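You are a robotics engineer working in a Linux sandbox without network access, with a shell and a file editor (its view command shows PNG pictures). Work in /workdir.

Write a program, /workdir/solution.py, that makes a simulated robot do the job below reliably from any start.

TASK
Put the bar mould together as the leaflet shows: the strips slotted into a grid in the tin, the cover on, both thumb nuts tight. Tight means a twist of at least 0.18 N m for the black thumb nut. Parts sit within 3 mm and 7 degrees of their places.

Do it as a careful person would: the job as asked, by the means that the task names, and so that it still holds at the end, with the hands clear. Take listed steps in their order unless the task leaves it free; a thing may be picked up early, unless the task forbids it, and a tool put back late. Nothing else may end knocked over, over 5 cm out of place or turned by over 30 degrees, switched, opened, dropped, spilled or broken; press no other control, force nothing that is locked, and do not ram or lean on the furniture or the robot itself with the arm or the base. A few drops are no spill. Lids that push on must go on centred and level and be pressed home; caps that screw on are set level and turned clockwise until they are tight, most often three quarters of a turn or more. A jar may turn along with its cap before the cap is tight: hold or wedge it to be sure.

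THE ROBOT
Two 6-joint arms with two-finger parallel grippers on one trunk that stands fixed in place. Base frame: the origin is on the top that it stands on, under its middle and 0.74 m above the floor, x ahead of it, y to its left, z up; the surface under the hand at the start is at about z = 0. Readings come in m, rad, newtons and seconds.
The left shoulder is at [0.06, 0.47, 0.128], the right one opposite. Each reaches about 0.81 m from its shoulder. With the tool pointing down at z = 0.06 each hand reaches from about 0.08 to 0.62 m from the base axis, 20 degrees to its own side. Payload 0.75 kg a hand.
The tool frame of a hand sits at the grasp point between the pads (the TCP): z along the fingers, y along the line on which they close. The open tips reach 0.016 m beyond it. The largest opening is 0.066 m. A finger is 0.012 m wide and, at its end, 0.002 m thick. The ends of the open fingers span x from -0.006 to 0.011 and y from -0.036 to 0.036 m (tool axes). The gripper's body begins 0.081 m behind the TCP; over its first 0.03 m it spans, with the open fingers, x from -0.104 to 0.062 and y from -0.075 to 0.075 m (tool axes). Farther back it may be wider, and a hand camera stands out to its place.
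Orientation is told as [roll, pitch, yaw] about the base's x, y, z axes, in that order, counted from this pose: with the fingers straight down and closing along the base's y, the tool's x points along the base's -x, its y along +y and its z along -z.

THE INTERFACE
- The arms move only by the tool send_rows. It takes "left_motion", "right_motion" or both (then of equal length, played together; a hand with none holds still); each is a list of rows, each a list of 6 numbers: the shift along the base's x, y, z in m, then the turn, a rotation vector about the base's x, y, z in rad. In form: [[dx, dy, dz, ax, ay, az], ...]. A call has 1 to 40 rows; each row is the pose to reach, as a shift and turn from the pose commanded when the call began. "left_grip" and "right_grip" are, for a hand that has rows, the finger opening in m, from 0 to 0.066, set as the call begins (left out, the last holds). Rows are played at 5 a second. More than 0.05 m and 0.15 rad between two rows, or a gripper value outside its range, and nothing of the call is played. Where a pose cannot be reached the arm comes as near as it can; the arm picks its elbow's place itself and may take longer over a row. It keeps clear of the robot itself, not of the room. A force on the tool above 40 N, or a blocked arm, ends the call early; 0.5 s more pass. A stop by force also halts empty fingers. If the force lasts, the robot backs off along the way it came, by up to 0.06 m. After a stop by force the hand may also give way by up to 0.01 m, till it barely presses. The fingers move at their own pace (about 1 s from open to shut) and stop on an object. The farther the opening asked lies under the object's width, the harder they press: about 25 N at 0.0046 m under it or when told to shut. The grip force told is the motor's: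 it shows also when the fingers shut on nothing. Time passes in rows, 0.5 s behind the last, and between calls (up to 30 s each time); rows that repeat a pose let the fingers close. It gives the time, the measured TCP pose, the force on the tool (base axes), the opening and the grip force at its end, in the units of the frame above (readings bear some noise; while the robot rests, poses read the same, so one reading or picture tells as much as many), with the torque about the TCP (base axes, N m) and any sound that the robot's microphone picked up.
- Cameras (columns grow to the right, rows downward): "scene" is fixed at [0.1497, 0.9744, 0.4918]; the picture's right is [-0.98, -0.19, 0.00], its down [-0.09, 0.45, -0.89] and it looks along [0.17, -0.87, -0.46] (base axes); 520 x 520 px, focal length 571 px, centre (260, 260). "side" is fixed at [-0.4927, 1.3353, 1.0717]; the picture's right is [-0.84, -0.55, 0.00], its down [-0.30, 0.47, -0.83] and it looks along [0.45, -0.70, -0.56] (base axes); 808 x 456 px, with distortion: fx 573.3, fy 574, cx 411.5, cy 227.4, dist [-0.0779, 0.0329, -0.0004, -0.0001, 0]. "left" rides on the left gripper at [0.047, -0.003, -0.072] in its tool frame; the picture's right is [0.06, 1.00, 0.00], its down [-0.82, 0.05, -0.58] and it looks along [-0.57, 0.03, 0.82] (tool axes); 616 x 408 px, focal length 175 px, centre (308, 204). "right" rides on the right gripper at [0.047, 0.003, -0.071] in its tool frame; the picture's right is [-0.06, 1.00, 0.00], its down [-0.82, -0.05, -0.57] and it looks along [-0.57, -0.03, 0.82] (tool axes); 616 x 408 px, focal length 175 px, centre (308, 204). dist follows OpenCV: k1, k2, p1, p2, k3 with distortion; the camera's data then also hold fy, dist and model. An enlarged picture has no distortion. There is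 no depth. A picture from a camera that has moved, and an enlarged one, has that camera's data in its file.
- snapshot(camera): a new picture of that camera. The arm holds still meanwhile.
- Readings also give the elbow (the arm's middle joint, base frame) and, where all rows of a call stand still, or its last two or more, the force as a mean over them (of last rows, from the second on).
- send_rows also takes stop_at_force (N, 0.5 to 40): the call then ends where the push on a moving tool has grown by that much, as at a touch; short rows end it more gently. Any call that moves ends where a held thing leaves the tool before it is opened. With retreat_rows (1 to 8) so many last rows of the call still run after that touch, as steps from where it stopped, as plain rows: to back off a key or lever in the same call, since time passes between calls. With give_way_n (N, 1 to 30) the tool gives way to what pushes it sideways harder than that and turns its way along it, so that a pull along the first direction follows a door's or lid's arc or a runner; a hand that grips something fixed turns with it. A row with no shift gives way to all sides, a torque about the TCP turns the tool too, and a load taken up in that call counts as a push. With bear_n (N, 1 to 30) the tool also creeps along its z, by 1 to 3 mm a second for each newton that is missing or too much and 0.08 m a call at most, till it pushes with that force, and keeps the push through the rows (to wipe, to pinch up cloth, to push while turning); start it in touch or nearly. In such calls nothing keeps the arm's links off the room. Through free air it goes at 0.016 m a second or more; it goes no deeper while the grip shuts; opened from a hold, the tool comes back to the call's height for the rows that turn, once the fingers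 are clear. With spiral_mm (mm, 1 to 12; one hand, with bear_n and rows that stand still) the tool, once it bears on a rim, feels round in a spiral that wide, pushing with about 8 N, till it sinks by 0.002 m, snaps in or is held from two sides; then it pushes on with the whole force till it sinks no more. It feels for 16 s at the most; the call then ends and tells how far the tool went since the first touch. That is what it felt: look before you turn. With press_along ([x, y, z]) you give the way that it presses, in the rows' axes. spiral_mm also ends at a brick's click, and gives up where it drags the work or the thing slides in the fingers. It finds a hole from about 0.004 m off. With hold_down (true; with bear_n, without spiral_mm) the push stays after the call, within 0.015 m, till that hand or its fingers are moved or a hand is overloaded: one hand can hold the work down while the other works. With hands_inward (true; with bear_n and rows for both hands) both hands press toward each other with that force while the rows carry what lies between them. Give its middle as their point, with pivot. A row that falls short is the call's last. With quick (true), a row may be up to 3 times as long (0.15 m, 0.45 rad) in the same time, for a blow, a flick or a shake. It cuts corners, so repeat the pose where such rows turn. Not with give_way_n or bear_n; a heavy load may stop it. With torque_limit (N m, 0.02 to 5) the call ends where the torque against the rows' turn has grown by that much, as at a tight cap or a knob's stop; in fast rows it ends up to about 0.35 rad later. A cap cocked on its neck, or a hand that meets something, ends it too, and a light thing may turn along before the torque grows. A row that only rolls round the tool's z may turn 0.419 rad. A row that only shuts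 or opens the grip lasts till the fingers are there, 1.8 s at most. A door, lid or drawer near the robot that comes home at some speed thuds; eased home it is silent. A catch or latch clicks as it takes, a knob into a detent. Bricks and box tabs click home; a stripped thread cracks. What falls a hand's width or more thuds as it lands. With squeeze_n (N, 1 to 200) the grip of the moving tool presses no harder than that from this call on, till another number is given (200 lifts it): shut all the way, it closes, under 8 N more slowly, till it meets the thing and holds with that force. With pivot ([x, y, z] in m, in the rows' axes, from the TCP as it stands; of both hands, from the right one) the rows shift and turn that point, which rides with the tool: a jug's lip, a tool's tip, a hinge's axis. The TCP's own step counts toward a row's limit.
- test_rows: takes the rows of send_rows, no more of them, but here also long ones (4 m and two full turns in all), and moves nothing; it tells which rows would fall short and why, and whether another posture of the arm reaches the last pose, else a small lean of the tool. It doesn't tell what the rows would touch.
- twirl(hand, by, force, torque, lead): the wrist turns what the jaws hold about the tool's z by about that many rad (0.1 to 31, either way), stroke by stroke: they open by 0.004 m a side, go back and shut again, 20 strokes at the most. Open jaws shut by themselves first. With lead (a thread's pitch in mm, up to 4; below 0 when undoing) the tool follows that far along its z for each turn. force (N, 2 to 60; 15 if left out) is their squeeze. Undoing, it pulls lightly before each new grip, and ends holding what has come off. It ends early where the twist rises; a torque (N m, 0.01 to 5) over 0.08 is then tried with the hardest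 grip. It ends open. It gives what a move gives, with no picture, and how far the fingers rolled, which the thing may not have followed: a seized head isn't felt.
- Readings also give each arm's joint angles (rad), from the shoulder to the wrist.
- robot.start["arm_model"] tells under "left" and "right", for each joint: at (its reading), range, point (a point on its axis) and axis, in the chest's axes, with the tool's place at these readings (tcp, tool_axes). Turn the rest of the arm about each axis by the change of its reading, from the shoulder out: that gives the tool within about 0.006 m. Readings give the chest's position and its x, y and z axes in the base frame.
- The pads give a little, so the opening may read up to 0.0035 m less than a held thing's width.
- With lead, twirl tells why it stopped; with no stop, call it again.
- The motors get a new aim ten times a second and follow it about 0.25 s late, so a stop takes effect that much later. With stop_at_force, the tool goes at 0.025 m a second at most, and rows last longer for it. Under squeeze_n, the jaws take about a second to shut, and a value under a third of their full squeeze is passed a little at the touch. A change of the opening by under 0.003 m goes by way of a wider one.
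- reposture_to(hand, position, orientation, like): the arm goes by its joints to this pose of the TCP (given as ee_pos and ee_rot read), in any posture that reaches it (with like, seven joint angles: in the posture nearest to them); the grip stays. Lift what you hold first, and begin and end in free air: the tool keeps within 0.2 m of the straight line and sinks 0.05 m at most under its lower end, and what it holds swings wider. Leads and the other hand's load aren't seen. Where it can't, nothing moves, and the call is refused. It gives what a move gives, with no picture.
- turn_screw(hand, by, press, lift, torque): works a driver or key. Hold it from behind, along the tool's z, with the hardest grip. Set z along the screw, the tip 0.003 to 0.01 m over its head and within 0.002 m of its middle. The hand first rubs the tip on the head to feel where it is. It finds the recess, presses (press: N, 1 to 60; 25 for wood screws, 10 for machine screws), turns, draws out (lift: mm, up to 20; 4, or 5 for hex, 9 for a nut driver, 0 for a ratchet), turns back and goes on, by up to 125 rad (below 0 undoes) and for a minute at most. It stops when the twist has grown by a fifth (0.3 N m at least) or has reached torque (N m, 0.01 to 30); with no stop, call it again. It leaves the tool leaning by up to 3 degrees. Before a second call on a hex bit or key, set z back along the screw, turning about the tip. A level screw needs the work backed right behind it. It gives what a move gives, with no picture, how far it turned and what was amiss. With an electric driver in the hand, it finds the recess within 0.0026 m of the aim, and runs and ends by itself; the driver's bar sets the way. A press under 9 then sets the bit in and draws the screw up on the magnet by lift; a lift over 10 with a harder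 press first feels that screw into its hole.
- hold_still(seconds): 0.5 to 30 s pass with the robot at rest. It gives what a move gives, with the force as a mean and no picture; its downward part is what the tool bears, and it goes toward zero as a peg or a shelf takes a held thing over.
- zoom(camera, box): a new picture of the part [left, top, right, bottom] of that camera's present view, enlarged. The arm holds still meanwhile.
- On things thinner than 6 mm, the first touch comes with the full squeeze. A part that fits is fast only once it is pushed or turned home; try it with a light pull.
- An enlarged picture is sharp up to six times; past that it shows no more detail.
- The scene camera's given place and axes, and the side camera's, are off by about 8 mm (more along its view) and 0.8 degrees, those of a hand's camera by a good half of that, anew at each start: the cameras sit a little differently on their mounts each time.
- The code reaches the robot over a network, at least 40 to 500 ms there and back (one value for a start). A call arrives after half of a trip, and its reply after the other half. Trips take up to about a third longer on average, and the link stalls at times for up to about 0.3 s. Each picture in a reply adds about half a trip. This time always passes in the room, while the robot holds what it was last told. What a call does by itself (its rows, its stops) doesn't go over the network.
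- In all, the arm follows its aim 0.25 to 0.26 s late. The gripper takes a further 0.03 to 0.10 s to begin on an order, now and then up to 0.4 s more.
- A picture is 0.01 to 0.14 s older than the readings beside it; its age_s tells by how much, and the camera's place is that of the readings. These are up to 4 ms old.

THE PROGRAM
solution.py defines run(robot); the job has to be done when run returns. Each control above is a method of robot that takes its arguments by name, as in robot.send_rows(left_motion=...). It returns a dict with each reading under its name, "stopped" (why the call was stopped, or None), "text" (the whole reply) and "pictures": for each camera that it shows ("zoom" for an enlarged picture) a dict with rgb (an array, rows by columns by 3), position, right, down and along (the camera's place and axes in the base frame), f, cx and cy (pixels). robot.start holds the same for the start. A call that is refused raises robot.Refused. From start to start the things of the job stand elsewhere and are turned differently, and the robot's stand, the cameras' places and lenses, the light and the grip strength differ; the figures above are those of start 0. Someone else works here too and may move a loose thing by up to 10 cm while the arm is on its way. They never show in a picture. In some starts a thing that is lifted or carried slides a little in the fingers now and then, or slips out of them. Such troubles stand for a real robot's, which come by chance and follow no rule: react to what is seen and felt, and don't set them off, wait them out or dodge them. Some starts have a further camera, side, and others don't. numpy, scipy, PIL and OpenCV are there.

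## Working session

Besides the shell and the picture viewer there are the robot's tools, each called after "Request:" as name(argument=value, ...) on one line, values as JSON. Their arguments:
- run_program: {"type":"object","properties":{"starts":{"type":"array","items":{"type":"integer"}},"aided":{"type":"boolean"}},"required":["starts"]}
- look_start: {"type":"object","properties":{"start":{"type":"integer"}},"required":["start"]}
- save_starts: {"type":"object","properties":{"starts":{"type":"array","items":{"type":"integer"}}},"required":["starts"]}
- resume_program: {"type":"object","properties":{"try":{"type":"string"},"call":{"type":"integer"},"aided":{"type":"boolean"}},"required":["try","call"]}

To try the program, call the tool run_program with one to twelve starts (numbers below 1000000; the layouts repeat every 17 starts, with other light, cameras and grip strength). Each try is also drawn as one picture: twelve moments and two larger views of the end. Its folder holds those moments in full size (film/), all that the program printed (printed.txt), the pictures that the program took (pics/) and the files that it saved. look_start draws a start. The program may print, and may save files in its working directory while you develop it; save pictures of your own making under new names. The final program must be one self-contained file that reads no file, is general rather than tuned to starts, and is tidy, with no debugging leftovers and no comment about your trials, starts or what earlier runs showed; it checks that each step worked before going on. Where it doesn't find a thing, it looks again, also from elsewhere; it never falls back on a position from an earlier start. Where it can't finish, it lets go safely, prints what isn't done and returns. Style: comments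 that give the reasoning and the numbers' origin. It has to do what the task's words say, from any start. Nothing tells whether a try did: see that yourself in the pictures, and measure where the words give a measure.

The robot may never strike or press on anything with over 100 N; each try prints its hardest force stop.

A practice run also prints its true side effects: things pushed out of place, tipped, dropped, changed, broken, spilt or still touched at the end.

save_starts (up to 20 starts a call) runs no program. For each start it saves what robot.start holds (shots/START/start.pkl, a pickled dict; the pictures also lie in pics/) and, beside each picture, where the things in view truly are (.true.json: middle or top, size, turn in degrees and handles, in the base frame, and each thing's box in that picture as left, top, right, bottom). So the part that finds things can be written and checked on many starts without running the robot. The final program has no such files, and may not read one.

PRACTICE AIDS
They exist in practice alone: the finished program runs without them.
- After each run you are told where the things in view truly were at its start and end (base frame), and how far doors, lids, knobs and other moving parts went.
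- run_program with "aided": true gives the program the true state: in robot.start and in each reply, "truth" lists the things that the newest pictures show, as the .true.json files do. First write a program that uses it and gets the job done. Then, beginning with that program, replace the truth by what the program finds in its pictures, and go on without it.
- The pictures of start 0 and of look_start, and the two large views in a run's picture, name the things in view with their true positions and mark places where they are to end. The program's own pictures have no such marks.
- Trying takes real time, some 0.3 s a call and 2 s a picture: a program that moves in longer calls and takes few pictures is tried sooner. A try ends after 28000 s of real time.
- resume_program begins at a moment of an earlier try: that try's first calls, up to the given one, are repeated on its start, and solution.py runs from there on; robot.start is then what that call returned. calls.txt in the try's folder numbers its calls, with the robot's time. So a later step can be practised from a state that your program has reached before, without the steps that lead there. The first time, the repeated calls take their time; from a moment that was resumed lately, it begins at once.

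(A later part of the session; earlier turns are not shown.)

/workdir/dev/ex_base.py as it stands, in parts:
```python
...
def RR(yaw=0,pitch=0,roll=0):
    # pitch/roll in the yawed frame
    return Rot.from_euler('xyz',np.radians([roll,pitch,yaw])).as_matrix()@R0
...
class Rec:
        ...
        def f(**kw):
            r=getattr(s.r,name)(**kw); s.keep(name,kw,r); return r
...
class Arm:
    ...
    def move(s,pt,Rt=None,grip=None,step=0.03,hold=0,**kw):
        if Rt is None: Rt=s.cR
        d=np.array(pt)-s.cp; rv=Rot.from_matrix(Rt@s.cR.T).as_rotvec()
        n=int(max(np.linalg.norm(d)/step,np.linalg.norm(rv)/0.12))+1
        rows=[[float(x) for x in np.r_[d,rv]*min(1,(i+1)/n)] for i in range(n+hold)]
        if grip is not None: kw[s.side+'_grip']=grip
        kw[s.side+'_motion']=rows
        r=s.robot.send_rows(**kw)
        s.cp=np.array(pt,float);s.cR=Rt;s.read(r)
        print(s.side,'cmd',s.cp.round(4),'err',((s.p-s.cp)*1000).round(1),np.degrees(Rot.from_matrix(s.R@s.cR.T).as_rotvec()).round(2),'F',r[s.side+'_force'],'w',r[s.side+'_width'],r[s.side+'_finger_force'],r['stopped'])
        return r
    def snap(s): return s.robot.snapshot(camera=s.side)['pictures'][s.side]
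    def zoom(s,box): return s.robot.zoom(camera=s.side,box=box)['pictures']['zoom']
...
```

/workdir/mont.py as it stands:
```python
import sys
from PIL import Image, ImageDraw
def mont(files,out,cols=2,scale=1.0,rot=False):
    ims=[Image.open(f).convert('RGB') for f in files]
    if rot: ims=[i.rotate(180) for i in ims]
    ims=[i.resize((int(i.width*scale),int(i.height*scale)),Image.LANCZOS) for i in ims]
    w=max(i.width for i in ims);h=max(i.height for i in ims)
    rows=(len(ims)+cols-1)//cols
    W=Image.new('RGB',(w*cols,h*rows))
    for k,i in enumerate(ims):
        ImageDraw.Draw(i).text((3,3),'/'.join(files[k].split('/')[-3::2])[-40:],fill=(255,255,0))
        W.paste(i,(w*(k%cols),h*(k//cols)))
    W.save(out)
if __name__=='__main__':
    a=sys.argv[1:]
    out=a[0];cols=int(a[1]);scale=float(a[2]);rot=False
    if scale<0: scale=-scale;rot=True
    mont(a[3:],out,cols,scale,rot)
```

View /workdir/tmp/a.png

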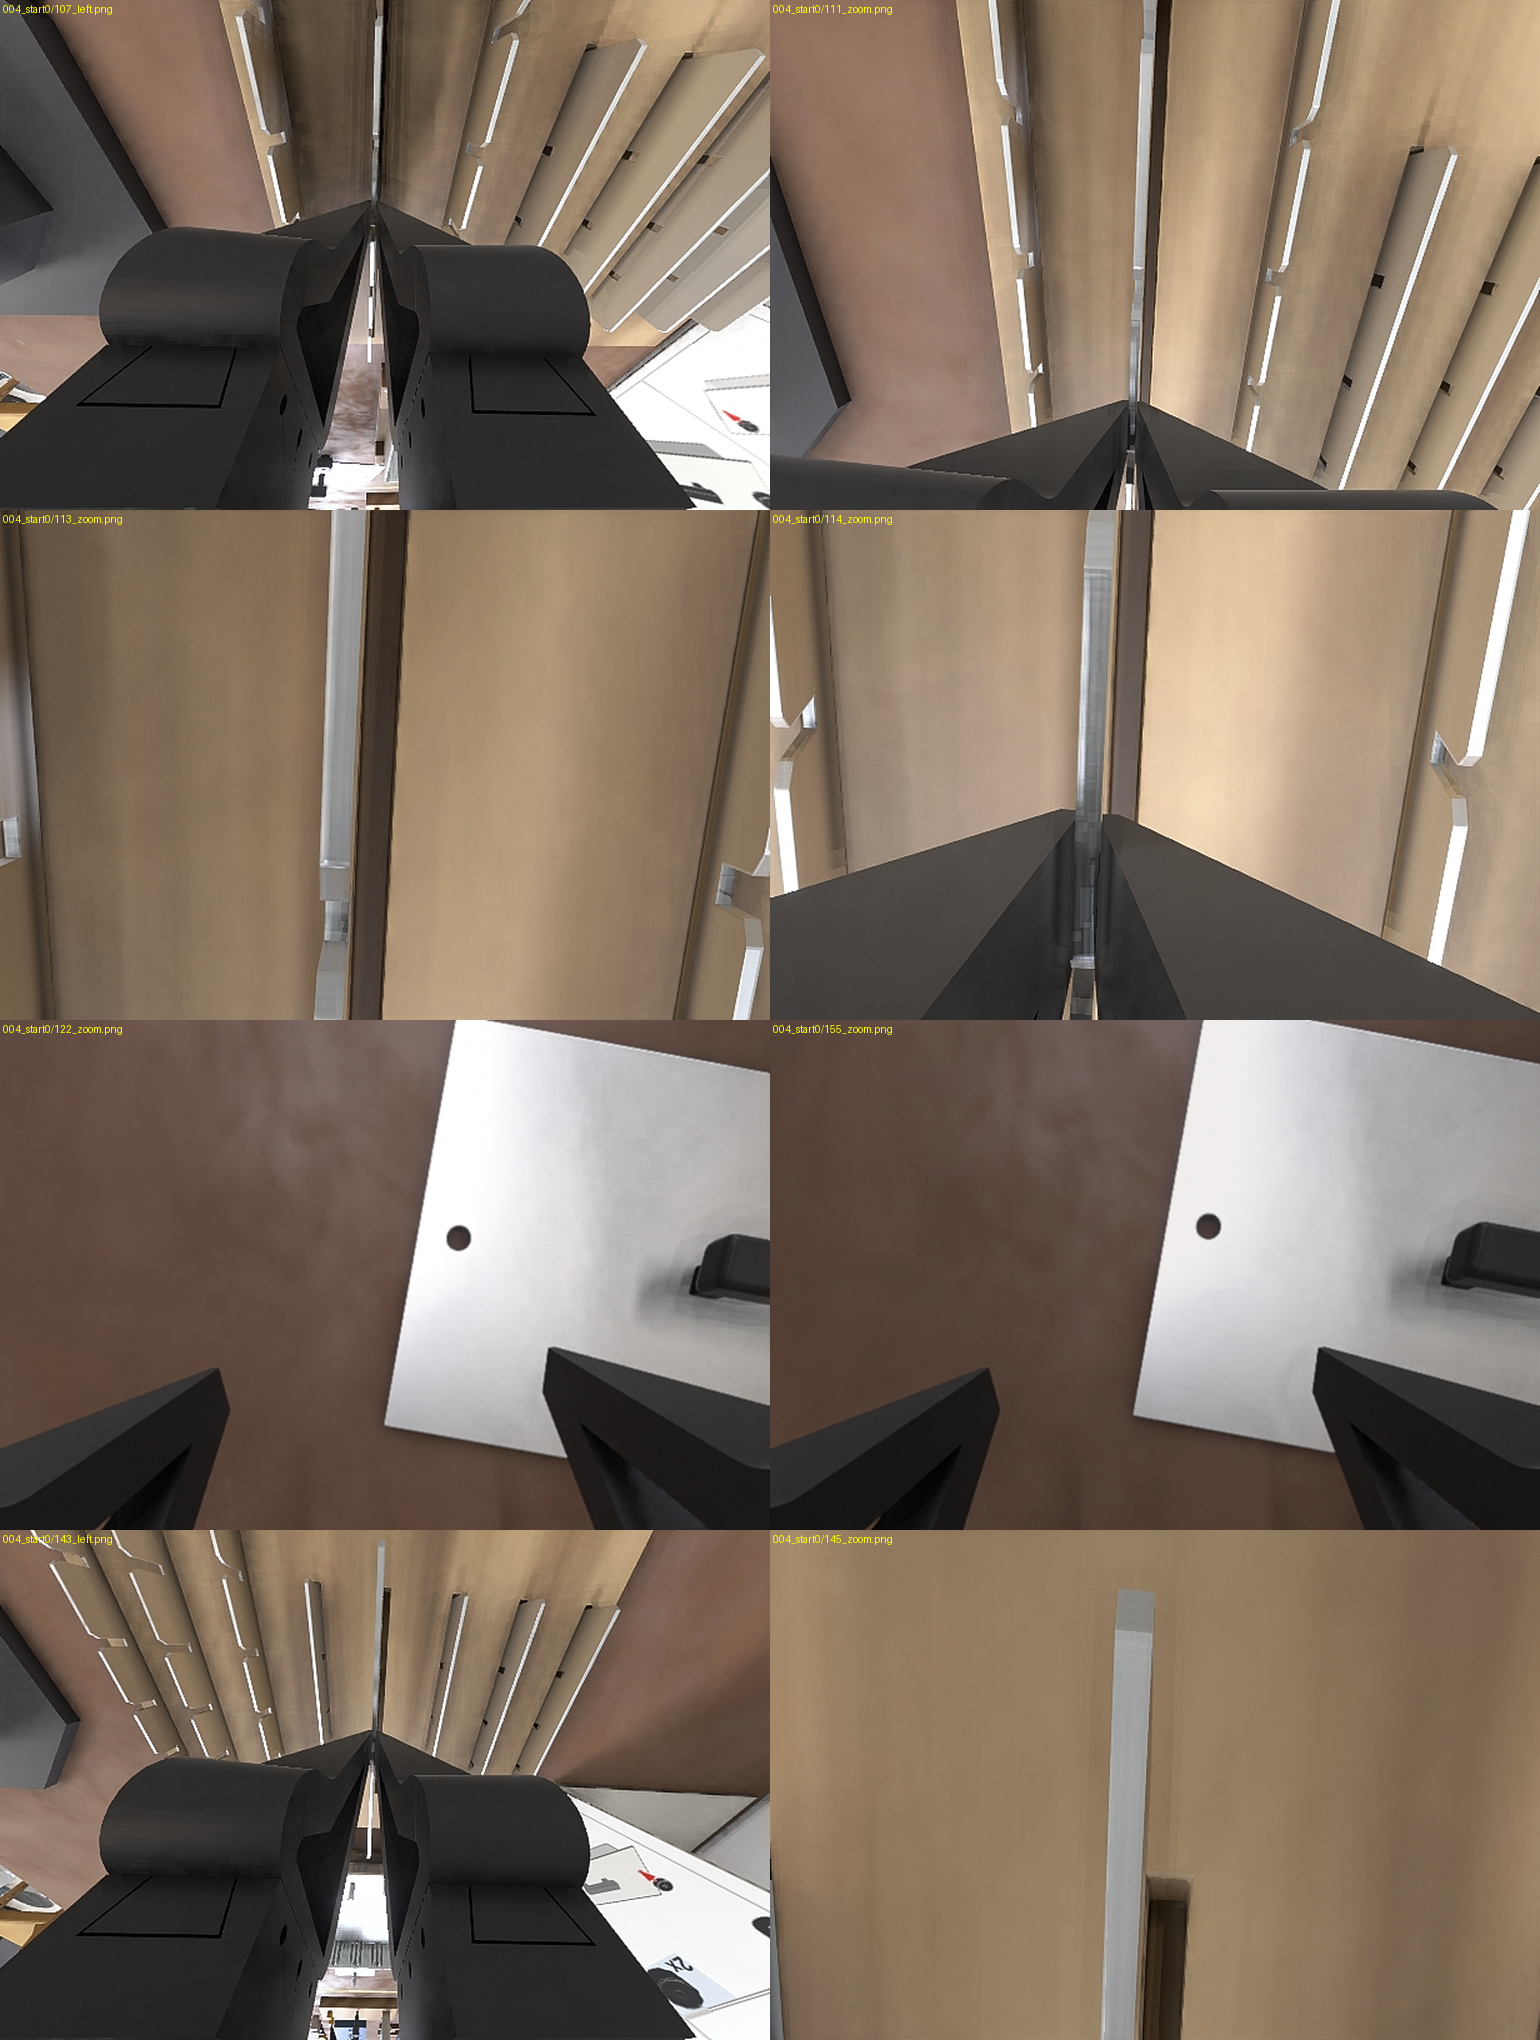

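View /workdir/tmp/b.png

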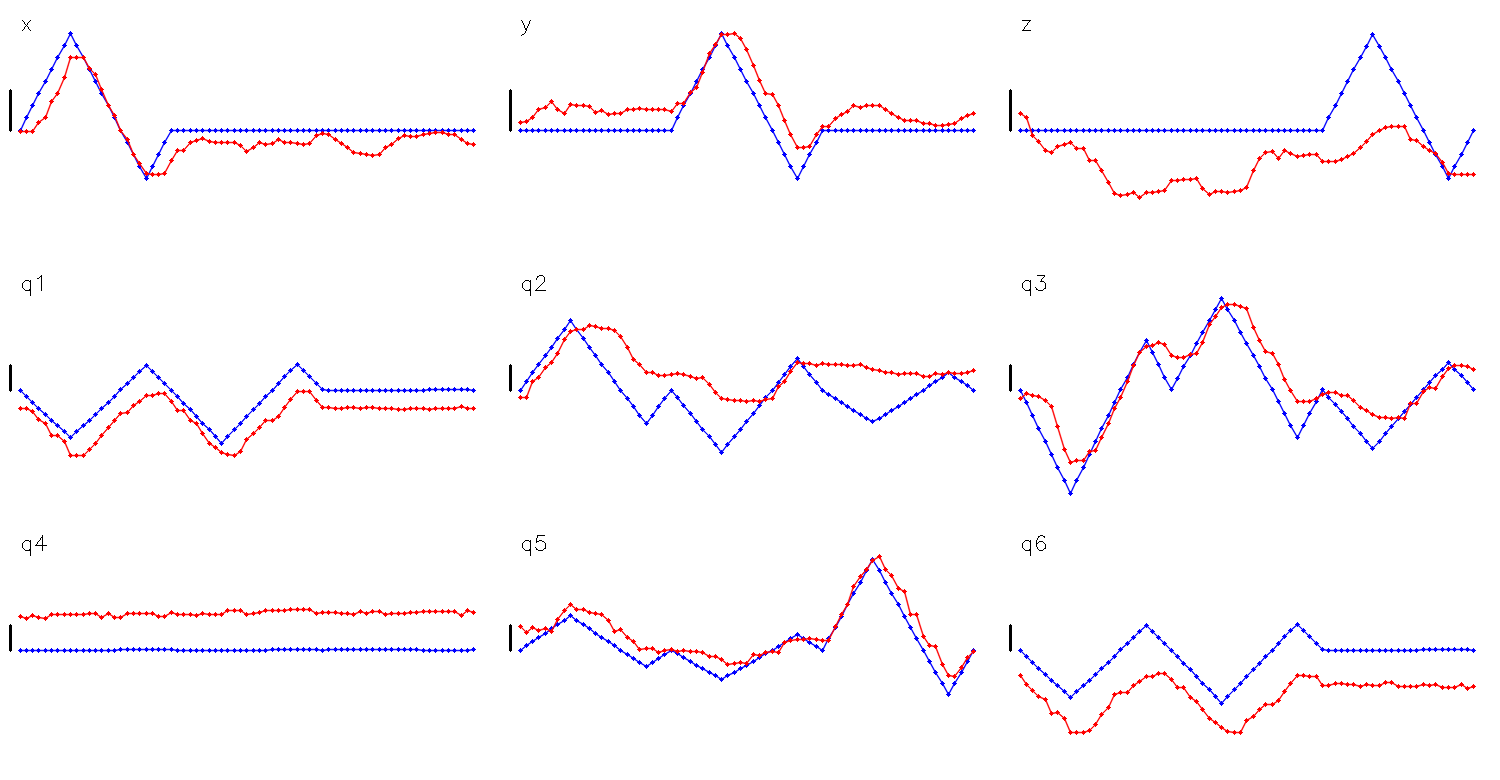

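```bash
cd /workdir; P=runs/004_start0/pics; python3 mont.py tmp/a.png 2 1.4 $P/119_zoom.png $P/152_zoom.png
```

```text
(no output)
```

View /workdir/tmp/a.png

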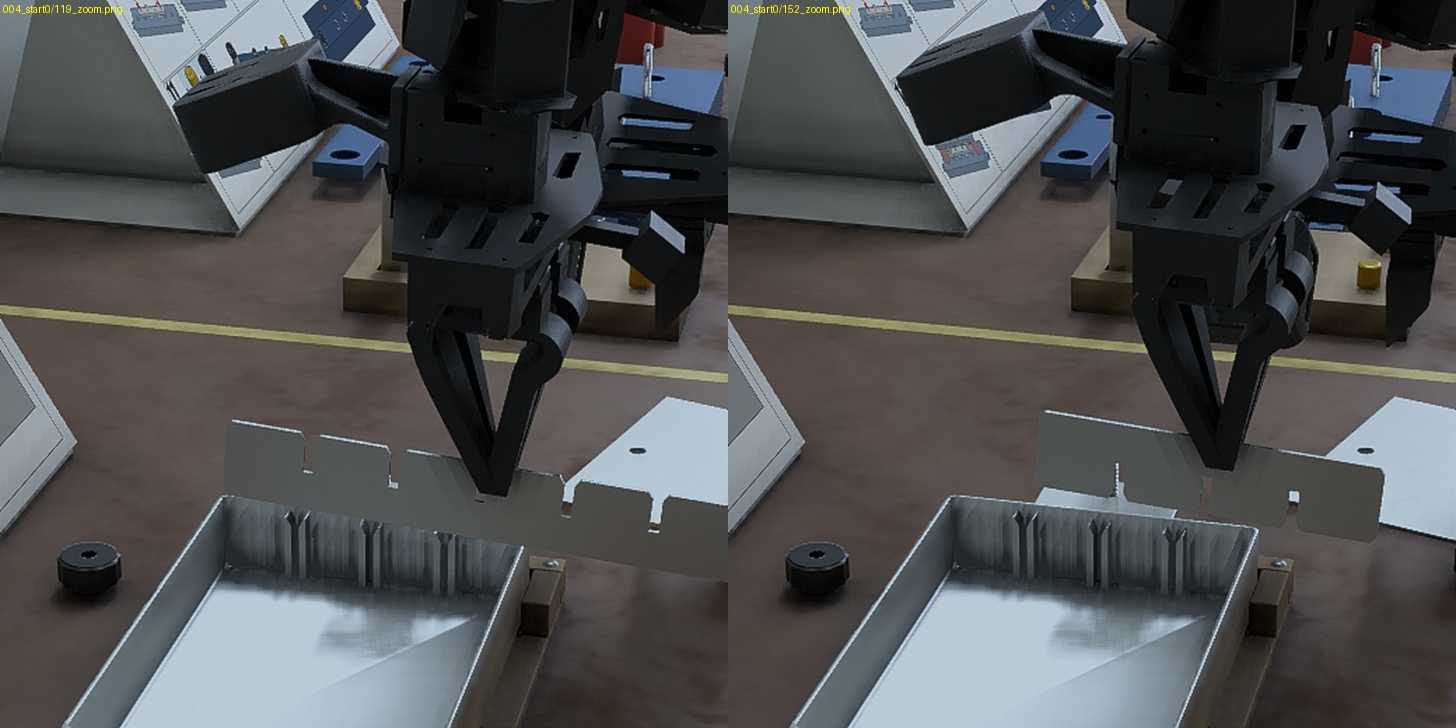

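```bash
cd /workdir
cat > dev/vis0.py <<'EOF'
import numpy as np, cv2, json, glob
from scipy.spatial.transform import Rotation as Rot
from scipy.optimize import least_squares
from scipy import ndimage as ndi
np.set_printoptions(precision=4,suppress=True,linewidth=170)
def load(f):
    d=json.load(open(f.replace('.png','.json')))
    d={k:(np.array(v) if isinstance(v,list) else v) for k,v in d.items()}
    d['rgb']=cv2.imread(f)[:,:,::-1].copy()
    u,_,v=np.linalg.svd(np.array([d['right'],d['down'],d['along']]).T)
    T=np.eye(4);T[:3,:3]=u@v;T[:3,3]=d['position'];d['T']=T
    return d
def proj(pic,T,X):
    c=(np.asarray(X,float)-T[:3,3])@T[:3,:3]
    return c[...,:2]/c[...,2:]*pic['f']+[pic['cx']-.5,pic['cy']-.5]
def back(pic,T,uv,z):
    d=T[:3,:3]@np.r_[(uv[0]-pic['cx']+.5)/pic['f'],(uv[1]-pic['cy']+.5)/pic['f'],1]
    return T[:3,3]+d*(z-T[2,3])/d[2]
def nudge(T,x):
    U=T.copy();U[:3,:3]=Rot.from_rotvec(x[3:]).as_matrix()@T[:3,:3];U[:3,3]+=x[:3];return U
def crops(items,out,half=22,sc=7,cols=5):
    tiles=[]
    for pic,uv in items:
        u,v=int(round(uv[0])),int(round(uv[1]))
        im=cv2.copyMakeBorder(pic['rgb'],half+50,half+50,half+50,half+50,0)[v+50:v+51+2*half,u+50:u+51+2*half]
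        im=cv2.resize(im,None,fx=sc,fy=sc,interpolation=cv2.INTER_CUBIC)
        c=((np.array(uv)-[u-half,v-half]+.5)*sc).astype(int)
        cv2.drawMarker(im,tuple(map(int,c)),(255,0,0),0,9,1)
        cv2.putText(im,'%.0f,%.0f'%tuple(uv),(2,14),0,.5,(255,255,0));tiles.append(im)
    while len(tiles)%cols: tiles.append(tiles[0]*0)
    cv2.imwrite(out,np.vstack([np.hstack(tiles[i:i+cols]) for i in range(0,len(tiles),cols)])[:,:,::-1])
EOF
cat > tmp/t.py <<'EOF'
import sys; sys.path.insert(0,'dev')
from vis0 import *
P='runs/003_start1/pics/'
# hand-picked points (montage px /1.25)
def fitpts(pic,pts,X):
    r=least_squares(lambda x:(proj(pic,nudge(pic['T'],x),X)-pts).ravel(),np.zeros(6))
    print('pose',r.x[:3]*1000,np.degrees(r.x[3:]),'res',np.abs(r.fun).max())
    return nudge(pic['T'],r.x)
pic=load(P+'003_zoom.png')
C=np.array([.367,.185,0])
pts=np.array([(52,240),(97,391),(699,296),(641,432),(104,122),(669,176)])/1.25
for a in [(0.03,0.099),(0.032,0.099),(0.028,0.099),(0.03,0.098)]:
    X=C+np.array([(-a[0],-.128,.04),(a[0],-.128,.04),(-a[0],.128,.04),(a[0],.128,.04),(-.067,-a[1],.04),(-.067,a[1],.04)])
    T=fitpts(pic,pts,X)
EOF
python3 tmp/t.py
```

```text
pose [ 4.5942 -0.2036 -3.1911] [-0.887   1.2006  0.6865] res 1.2267949036959749
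pose [ 0.8236  0.092  -3.1884] [-0.9545  0.2246  0.6749] res 4.406209558471687
pose [ 7.899  -0.5215 -3.2465] [-0.8153  2.055   0.697 ] res 4.0177239251583785
pose [ 0.6766 -0.162  -4.278 ] [-0.9026  0.0826  0.6773] res 1.1695837588100346
```

```bash
cd /workdir; cat >> dev/vis0.py <<'EOF'
def seg(a,b,out,step=0.003):
    a,b=np.array(a,float),np.array(b,float);n=max(int(np.linalg.norm(b-a)/step),2)
    t=(np.arange(n)+.5)/n
    X=a+t[:,None]*(b-a);d=(b-a)/np.linalg.norm(b-a)
    return np.c_[X,np.tile(d,(n,1)),np.tile(out,(n,1))]
def normals(pic,T,E):
    p=proj(pic,T,E[:,:3]);t=proj(pic,T,E[:,:3]+1e-4*E[:,3:6])-p;t/=np.linalg.norm(t,axis=1)[:,None]
    n=np.c_[-t[:,1],t[:,0]];o=proj(pic,T,E[:,:3]+1e-4*E[:,6:9])-p
    n*=np.sign((n*o).sum(1))[:,None]
    return p,t,n
def profiles(F,p,t,n,s,w=2):
    acc=0
    for k in range(-w,w+1):
        q=(p[:,None]+n[:,None]*s[None,:,None]+k*t[:,None]).astype(np.float32)
        acc=acc+cv2.remap(F,q[...,0],q[...,1],cv2.INTER_LINEAR,borderMode=cv2.BORDER_REPLICATE)
    return acc/(2*w+1)
def redness(pic):
    f=pic['rgb'].astype(np.float32)
    return np.log((f[...,0]+12)/(f[...,2]+12))
def find(pic,F,T,E,rng,sig,thr):
    p,t,n=normals(pic,T,E);s=np.arange(-rng-3*sig,rng+3*sig+.01,.5)
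    D=ndi.gaussian_filter1d(profiles(F,p,t,n,s),sig*2,axis=1,order=1,mode='nearest')*sig*2*2.5
    D[:,np.abs(s)>rng]=0
    k=np.clip(D.argmax(1),1,len(s)-2);i=np.arange(len(k));a,b,c=D[i,k-1],D[i,k],D[i,k+1]
    off=s[k]+.25*(a-c)/np.minimum(a-2*b+c,-1e-9)
    H,W=F.shape
    dark=cv2.dilate((pic['rgb'].max(2)<60).astype(np.uint8),np.ones((7,7)))
    q=p+n*off[:,None]
    ok=(b>thr)&(q[:,0]>3)&(q[:,0]<W-4)&(q[:,1]>3)&(q[:,1]<H-4)&(((E[:,:3]-T[:3,3])@T[:3,2])>.01)
    ok[ok]&=dark[q[ok,1].astype(int),q[ok,0].astype(int)]==0
    return ok,q,n
def fit(pic,F,T,E,sched,thr=.12):
    for rng,sig,c in sched:
        ok,q,n=find(pic,F,T,E,rng,sig,thr)
        r=least_squares(lambda x:np.r_[((proj(pic,nudge(T,x),E[ok,:3])-q[ok])*n[ok]).sum(1),x[:3]/.004*c,x[3:]/.04*c],np.zeros(6),loss='cauchy',f_scale=c)
        T=nudge(T,r.x)
    return T,ok,q,n,r.fun[:-6]
def draw(pic,T,E,sc=1,q=None):
    im=cv2.resize(pic['rgb'],None,fx=sc,fy=sc,interpolation=cv2.INTER_CUBIC)
    for P,c in((proj(pic,T,E[:,:3]),(255,0,0)),(q,(0,255,0))):
        if P is not None:
            for u in P:
                if abs(u).max()<3000: cv2.circle(im,tuple(int(x) for x in((u+.5)*sc-.5)*16),16,c,-1,cv2.LINE_AA,4)
    return im
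def tile(ims,out,cols=2):
    ims=list(ims)
    while len(ims)%cols: ims.append(ims[0]*0)
    cv2.imwrite(out,np.vstack([np.hstack(ims[i:i+cols]) for i in range(0,len(ims),cols)])[:,:,::-1])
EOF
cat > tmp/t.py <<'EOF'
import sys; sys.path.insert(0,'dev')
from vis0 import *
C=np.array([.367,.185,0])
def tin(d,ref=False):
    a,b,w,l,ze=d;z=.04;E=[]
    def S(p,q,o,n): 
        e=seg(p,q,o,np.linalg.norm(np.subtract(p,q))/(n+.5));e[:,:3]+=C;E.append(e)
    for s in(1,-1):
        S((s*a,-.092,z),(s*a,.092,z),(s,0,0),60)
        S((-.028,s*l,ze),(.028,s*l,ze),(0,s,0),20)
        for k in(1,-1):
            S((k*.034,s*b,z),(k*.06,s*b,z),(0,s,0),10)
            S((k*w,s*.102,ze),(k*w,s*.126,ze),(k,0,0),10)
    return np.vstack(E)
d0=np.array([.067,.099,.03,.128,.04])
P='runs/003_start1/pics/';Q='runs/002_start0/pics/'
fs=[P+x+'.png' for x in['003_zoom','002_left','006_left','009_left','012_left','013_zoom','019_left','022_left','025_left']]+[Q+x+'.png' for x in['003_left','006_left','007_zoom']]
pics=[load(f) for f in fs];R=[];ims=[]
for f,pic in zip(fs,pics):
    k=pic['f']/175
    T,ok,q,n,res=fit(pic,redness(pic),pic['T'],tin(d0),[(12*k,1.5,3*k),(12*k,1.5,2*k),(8*k,1,k),(4*k,1,k*.5),(3*k,1,.5),(2*k,1,.5)])
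    R.append((T,ok,q,n));print(f[-14:],((T[:3,3]-pic['T'][:3,3])*1000).round(1),np.degrees(Rot.from_matrix(T[:3,:3]@pic['T'][:3,:3].T).as_rotvec()).round(2),ok.sum(),np.median(abs(res)).round(2))
    ims.append(draw(pic,T,tin(d0),1,q[ok]))
tile(ims,'tmp/a.png',3)
def res(x):
    d=np.r_[.067,x[:4]];E=tin(d)
    out=[]
    for i,(pic,(T,ok,q,n)) in enumerate(zip(pics,R)):
        pic=dict(pic);pic['f']=pic['f']*x[4]
        out+=[((proj(pic,nudge(T,x[5+6*i:11+6*i]),E[ok,:3])-q[ok])*n[ok]).sum(1),x[5+6*i:11+6*i]*10]
    return np.concatenate(out)
r=least_squares(res,np.r_[d0[1:],1,np.zeros(6*len(pics))],loss='cauchy',f_scale=.3,x_scale=.001)
print(r.x[:5]*1000,np.median(abs(r.fun)))
EOF
python3 tmp/t.py
```

```text
s/003_zoom.png [ 4.1 -1.  -5.2] [-0.68  0.93  0.82] 165 0.13
s/002_left.png [ 2.5 -3.6 -7.7] [-0.28  0.46  0.88] 142 0.1
s/006_left.png [ 0.4  0.  -6.7] [-0.73 -0.57  0.92] 74 0.07
s/009_left.png [ 3.6  4.4 -5. ] [-0.55  0.33  1.13] 57 0.09
s/012_left.png [ 5.2  4.5 -4.8] [-0.59  0.89  1.3 ] 60 0.06
s/013_zoom.png [ 0.3  3.8 -3.6] [-0.45 -0.84  0.09] 18 0.04
s/019_left.png [-3.  -5.6 -7.2] [0.67 0.56 0.9 ] 176 0.17
s/022_left.png [-2.9 -1.1 -6. ] [0.18 0.38 0.93] 97 0.08
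s/025_left.png [-2.8 -0.7 -5.2] [0.2  0.58 1.09] 93 0.09
s/003_left.png [ 1.6 -0.9 -2.6] [ 1.37 -2.37  0.67] 60 0.08
s/006_left.png [ 1.6  1.5 -1.8] [ 0.72 -2.2   0.38] 105 0.09
s/007_zoom.png [ 1.8  0.9 -0.5] [ 1.09 -2.16  0.24] 53 0.12
[  98.7577   30.3392  127.7629   39.4946 1006.6157] 0.0780934274251229
```

View /workdir/tmp/a.png

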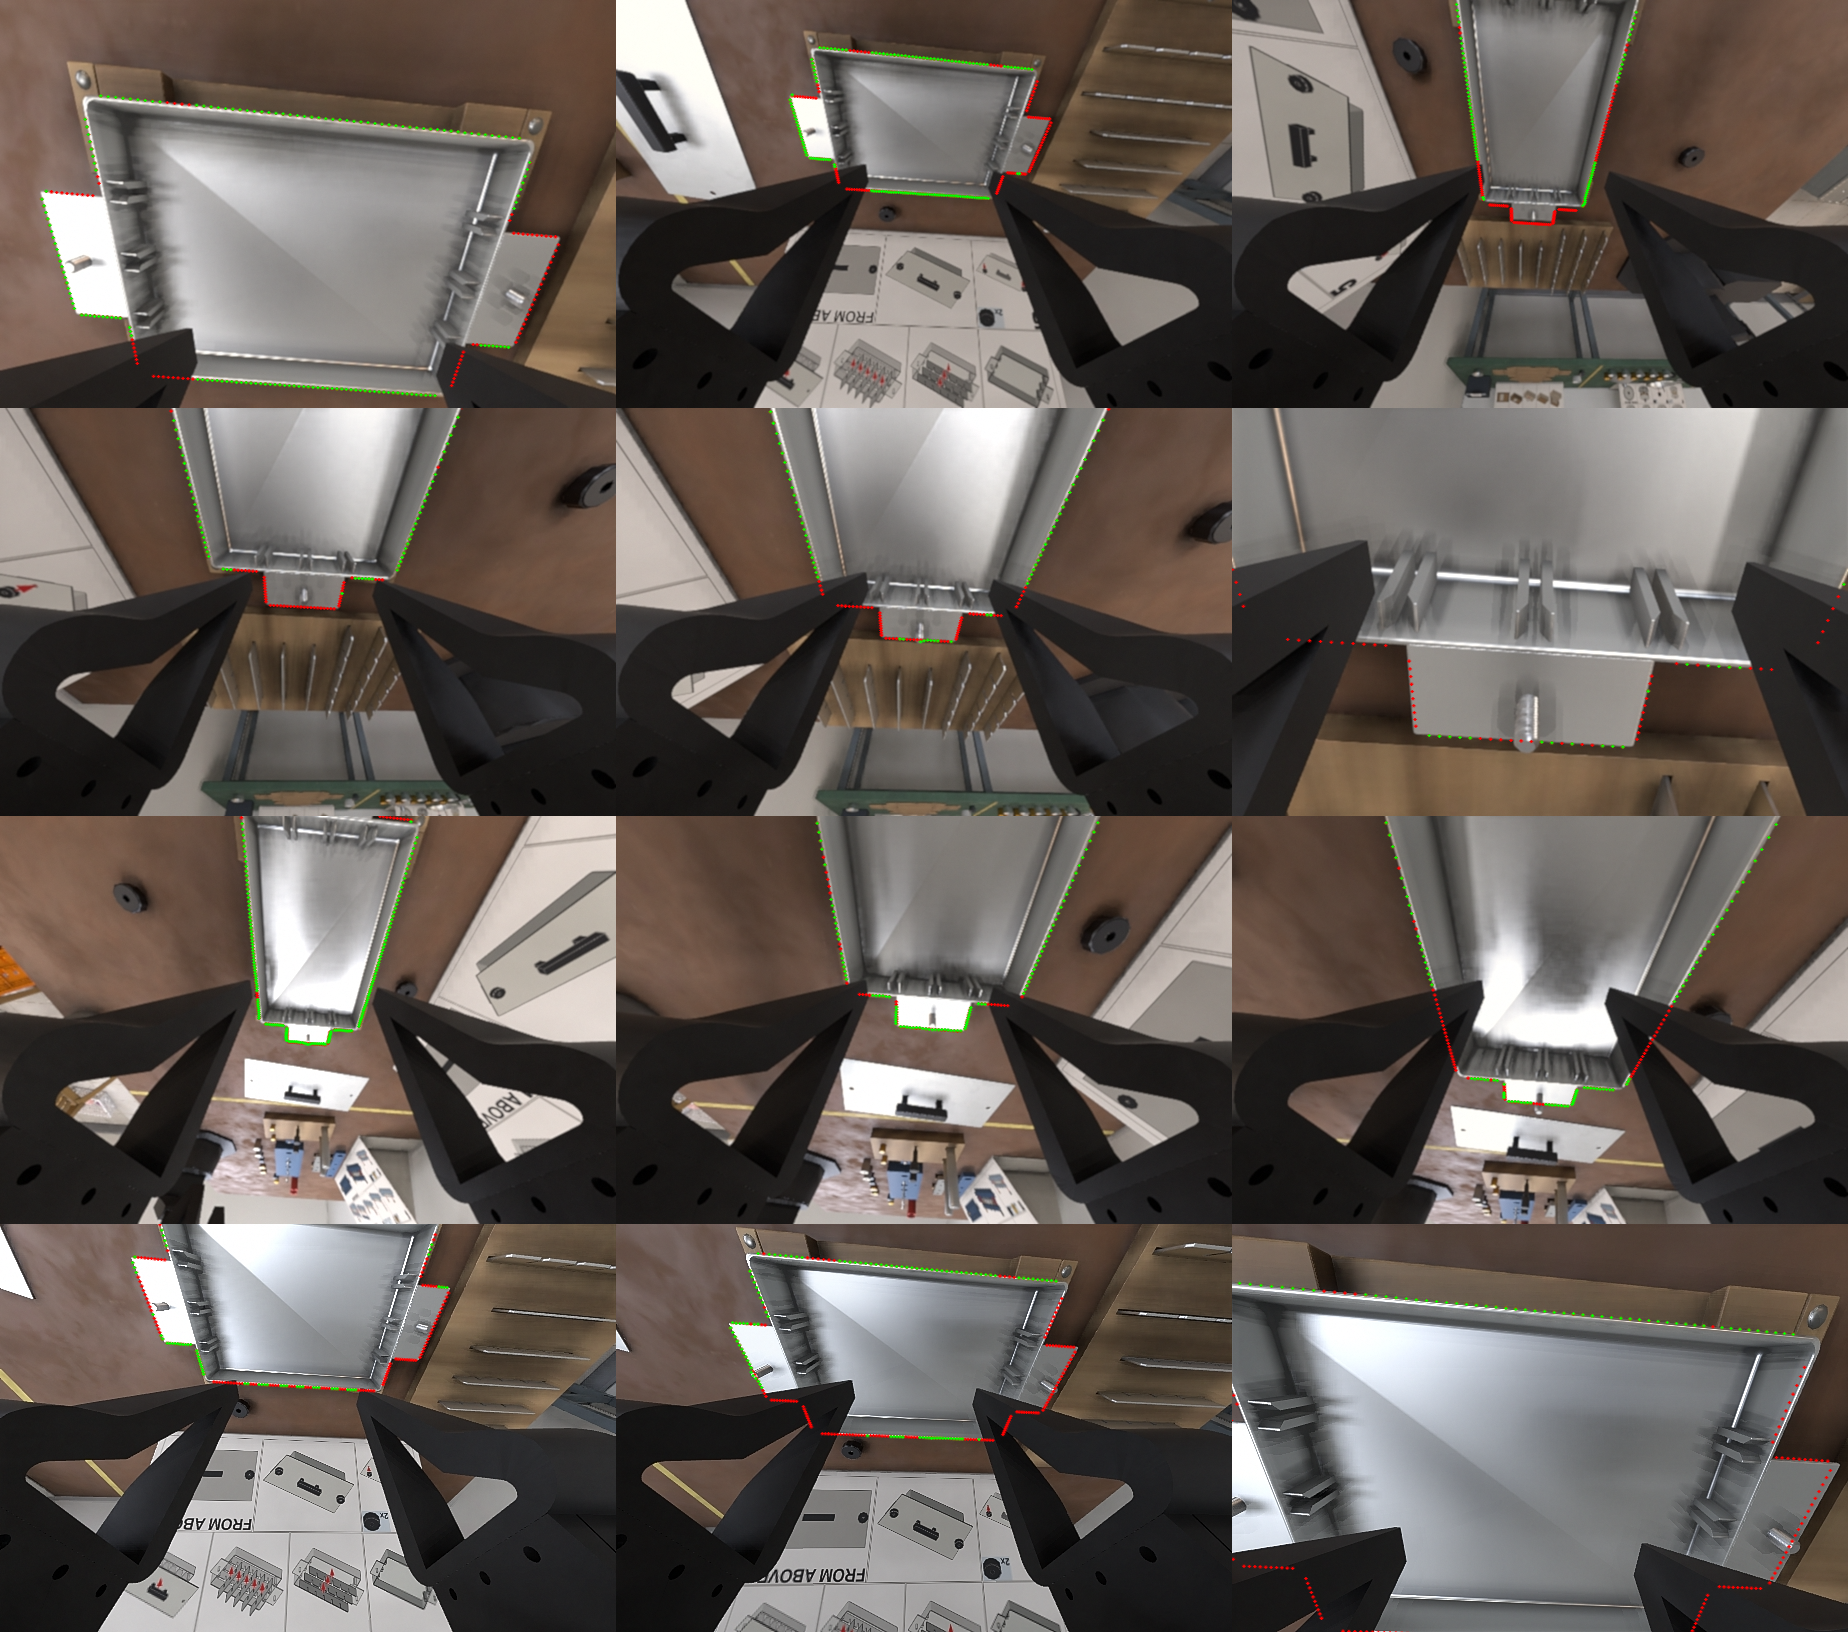

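```bash
cd /workdir; sed -i "s/^        print(s.side,'cmd'/        if VERB: print(s.side,'cmd'/; s/^LOG=\[\]/LOG=[];VERB=False/" dev/ex_base.py; cat > dev/ex3.py <<'EOF'
def job(robot,L,Rr):
    st=[t for t in robot.start['truth'] if 'slotted' in t['name']]
    xs=[t['centre'][0] for t in st if 'long' in t['name']]
    rack=np.array([min(xs)+0.126,st[0]['centre'][1],0]);tin=rack-[0,0.265,0]
    if Rr.p[1]>-0.3: Rr.move([0.33,-0.3,0.25],RR(0))
    rng=np.random.default_rng(0)
    W=[103,0,513,272]
    def look(p,R,**kw):
        L.move(p,R,hold=3,**kw);L.zoom(W)
    look(tin+[0,0,0.2],RR(0));L.snap()
    for yaw,th,off in((0,0,(-0.016,0,0.085)),(90,22,(0,-0.016,0.085)),(-90,22,(0,0.016,0.085))):
        look(tin+[0,0,0.17],RR(yaw,th),grip=0.0)
        for k in range(6):
            d=np.array([0,0.05,0] if yaw==0 else [0.03,0,0])*rng.uniform(-1,1)
            look(tin+off+d+[0,0,rng.uniform(0,0.04)],RR(yaw,th))
        for k in range(8):
            look(tin+off+rng.uniform(-1,1,3)*0.006,RR(yaw+rng.uniform(-2,2),th+rng.uniform(-2,2),rng.uniform(-2,2)))
        L.move(tin+[0,0,0.17],RR(yaw,th));L.move(tin+[0,0,0.17],RR(0,0))
    look(rack+[0,0,0.2],RR(0),grip=0.066);L.snap()
    for x,th in((-0.09,22),(0.018,0),(0.126,0)):
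        look(rack+[x,-0.016,0.15],RR(90,th),grip=0.02)
        look(rack+[x,-0.016,0.07],RR(90,th),grip=0.02)
    L.move(rack+[0,0,0.2],RR(0))
EOF
cat dev/ex_base.py dev/ex3.py > solution.py
```

```text
(no output)
```

Request:
run_program(starts=[2,10,11], aided=true)

```text
start 2: the program ran to its end; ended at 134 s after 115 calls; force stops 0; side effects: none; picture: runs/005_start2/film.png
truly, at the start (base frame, m): long slotted strip middle [0.241, 0.4, 0.019], turned -90.0 degrees; long slotted strip middle [0.277, 0.4, 0.019], turned -90.0 degrees; long slotted strip middle [0.313, 0.4, 0.019], turned -90.0 degrees; short slotted strip middle [0.349, 0.4, 0.019], turned -90.0 degrees; short slotted strip middle [0.385, 0.4, 0.019], turned -90.0 degrees; short slotted strip middle [0.421, 0.4, 0.019], turned -90.0 degrees; short slotted strip middle [0.457, 0.4, 0.019], turned -90.0 degrees; short slotted strip middle [0.493, 0.4, 0.019], turned -90.0 degrees; bar mould cover middle [0.308, -0.135, 0.016], turned -1.0 degrees; black thumb nut middle [0.251, 0.202, 0.008], turned -87.0 degrees; black thumb nut middle [0.191, 0.079, 0.008], turned 57.0 degrees; thin guide pillar middle [0.437, -0.37, 0.054], turned -90.0 degrees; dark punch middle [0.367, -0.37, 0.032], turned -90.0 degrees; thick guide pillar middle [0.437, -0.31, 0.054], turned -90.0 degrees; brass stop pin middle [0.302, -0.37, 0.019], turned -90.0 degrees; dark punch middle [0.367, -0.31, 0.032], turned -90.0 degrees
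truly, at the end (base frame, m): long slotted strip middle [0.241, 0.4, 0.019], turned -90.0 degrees; long slotted strip middle [0.277, 0.4, 0.019], turned -90.0 degrees; long slotted strip middle [0.313, 0.4, 0.019], turned -90.0 degrees; short slotted strip middle [0.349, 0.4, 0.019], turned -90.0 degrees; short slotted strip middle [0.385, 0.4, 0.019], turned -90.0 degrees; short slotted strip middle [0.421, 0.4, 0.019], turned -90.0 degrees; short slotted strip middle [0.457, 0.4, 0.019], turned -90.0 degrees; short slotted strip middle [0.493, 0.4, 0.019], turned -90.0 degrees; bar mould cover middle [0.308, -0.135, 0.016], turned -1.0 degrees; black thumb nut middle [0.251, 0.202, 0.008], turned -87.0 degrees; black thumb nut middle [0.191, 0.079, 0.008], turned 57.0 degrees; thin guide pillar middle [0.437, -0.37, 0.054], turned -90.0 degrees; dark punch middle [0.367, -0.37, 0.032], turned -90.0 degrees; thick guide pillar middle [0.437, -0.31, 0.054], turned -90.0 degrees; brass stop pin middle [0.302, -0.37, 0.019], turned -90.0 degrees; dark punch middle [0.367, -0.31, 0.032], turned -90.0 degrees

start 10: the program ran to its end; ended at 110 s after 115 calls; force stops 0; side effects: none; picture: runs/005_start10/film.png
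truly, at the start (base frame, m): long slotted strip middle [0.191, 0.5, 0.019], turned -90.0 degrees; long slotted strip middle [0.227, 0.5, 0.019], turned -90.0 degrees; long slotted strip middle [0.263, 0.5, 0.019], turned -90.0 degrees; short slotted strip middle [0.299, 0.5, 0.019], turned -90.0 degrees; short slotted strip middle [0.335, 0.5, 0.019], turned -90.0 degrees; short slotted strip middle [0.371, 0.5, 0.019], turned -90.0 degrees; short slotted strip middle [0.407, 0.5, 0.019], turned -90.0 degrees; short slotted strip middle [0.443, 0.5, 0.019], turned -90.0 degrees; bar mould cover middle [0.279, -0.049, 0.016], turned -164.0 degrees; black thumb nut middle [0.191, 0.214, 0.008], turned -52.0 degrees; black thumb nut middle [0.435, 0.169, 0.008], turned -164.0 degrees; silver stripper bar middle [0.402, -0.495, 0.016], turned -90.0 degrees; blue punch plate middle [0.462, -0.495, 0.017], turned -90.0 degrees; leaflet middle [0.596, -0.495, 0.133], turned -90.0 degrees; thin guide pillar middle [0.387, -0.27, 0.054], turned -90.0 degrees; dark punch middle [0.317, -0.27, 0.032], turned -90.0 degrees
truly, at the end (base frame, m): long slotted strip middle [0.191, 0.5, 0.019], turned -90.0 degrees; long slotted strip middle [0.227, 0.5, 0.019], turned -90.0 degrees; long slotted strip middle [0.263, 0.5, 0.019], turned -90.0 degrees; short slotted strip middle [0.299, 0.5, 0.019], turned -90.0 degrees; short slotted strip middle [0.335, 0.5, 0.019], turned -90.0 degrees; short slotted strip middle [0.371, 0.5, 0.019], turned -90.0 degrees; short slotted strip middle [0.407, 0.5, 0.019], turned -90.0 degrees; short slotted strip middle [0.443, 0.5, 0.019], turned -90.0 degrees; bar mould cover middle [0.279, -0.049, 0.016], turned -164.0 degrees; black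 thumb nut middle [0.191, 0.214, 0.008], turned -52.0 degrees; black thumb nut middle [0.435, 0.169, 0.008], turned -164.0 degrees; silver stripper bar middle [0.402, -0.495, 0.016], turned -90.0 degrees; blue punch plate middle [0.462, -0.495, 0.017], turned -90.0 degrees; leaflet middle [0.596, -0.495, 0.133], turned -90.0 degrees; thin guide pillar middle [0.387, -0.27, 0.054], turned -90.0 degrees; dark punch middle [0.317, -0.27, 0.032], turned -90.0 degrees

start 11: the program ran to its end; ended at 111 s after 115 calls; force stops 0; side effects: none; picture: runs/005_start11/film.png
truly, at the start (base frame, m): long slotted strip middle [0.241, 0.5, 0.019], turned -90.0 degrees; long slotted strip middle [0.277, 0.5, 0.019], turned -90.0 degrees; long slotted strip middle [0.313, 0.5, 0.019], turned -90.0 degrees; short slotted strip middle [0.349, 0.5, 0.019], turned -90.0 degrees; short slotted strip middle [0.385, 0.5, 0.019], turned -90.0 degrees; short slotted strip middle [0.421, 0.5, 0.019], turned -90.0 degrees; short slotted strip middle [0.457, 0.5, 0.019], turned -90.0 degrees; short slotted strip middle [0.493, 0.5, 0.019], turned -90.0 degrees; bar mould cover middle [0.363, -0.041, 0.016], turned 16.0 degrees; black thumb nut middle [0.204, 0.416, 0.008], turned 160.0 degrees; black thumb nut middle [0.168, 0.329, 0.008], turned -59.0 degrees; silver stripper bar middle [0.452, -0.495, 0.016], turned -90.0 degrees; blue punch plate middle [0.512, -0.495, 0.017], turned -90.0 degrees; round die middle [0.247, -0.42, 0.014], turned -90.0 degrees; thin guide pillar middle [0.437, -0.27, 0.054], turned -90.0 degrees; dark punch middle [0.367, -0.27, 0.032], turned -90.0 degrees
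truly, at the end (base frame, m): long slotted strip middle [0.241, 0.5, 0.019], turned -90.0 degrees; long slotted strip middle [0.277, 0.5, 0.019], turned -90.0 degrees; long slotted strip middle [0.313, 0.5, 0.019], turned -90.0 degrees; short slotted strip middle [0.349, 0.5, 0.019], turned -90.0 degrees; short slotted strip middle [0.385, 0.5, 0.019], turned -90.0 degrees; short slotted strip middle [0.421, 0.5, 0.019], turned -90.0 degrees; short slotted strip middle [0.457, 0.5, 0.019], turned -90.0 degrees; short slotted strip middle [0.493, 0.5, 0.019], turned -90.0 degrees; bar mould cover middle [0.363, -0.041, 0.016], turned 16.0 degrees; black thumb nut middle [0.204, 0.416, 0.008], turned 160.0 degrees; black thumb nut middle [0.168, 0.329, 0.008], turned -59.0 degrees; silver stripper bar middle [0.452, -0.495, 0.016], turned -90.0 degrees; blue punch plate middle [0.512, -0.495, 0.017], turned -90.0 degrees; round die middle [0.247, -0.42, 0.014], turned -90.0 degrees; thin guide pillar middle [0.437, -0.27, 0.054], turned -90.0 degrees; dark punch middle [0.367, -0.27, 0.032], turned -90.0 degrees
```

```bash
cd /workdir; ls runs
```

```text
002_start0
003_start1
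004_start0
005_start10
005_start11
005_start2
```

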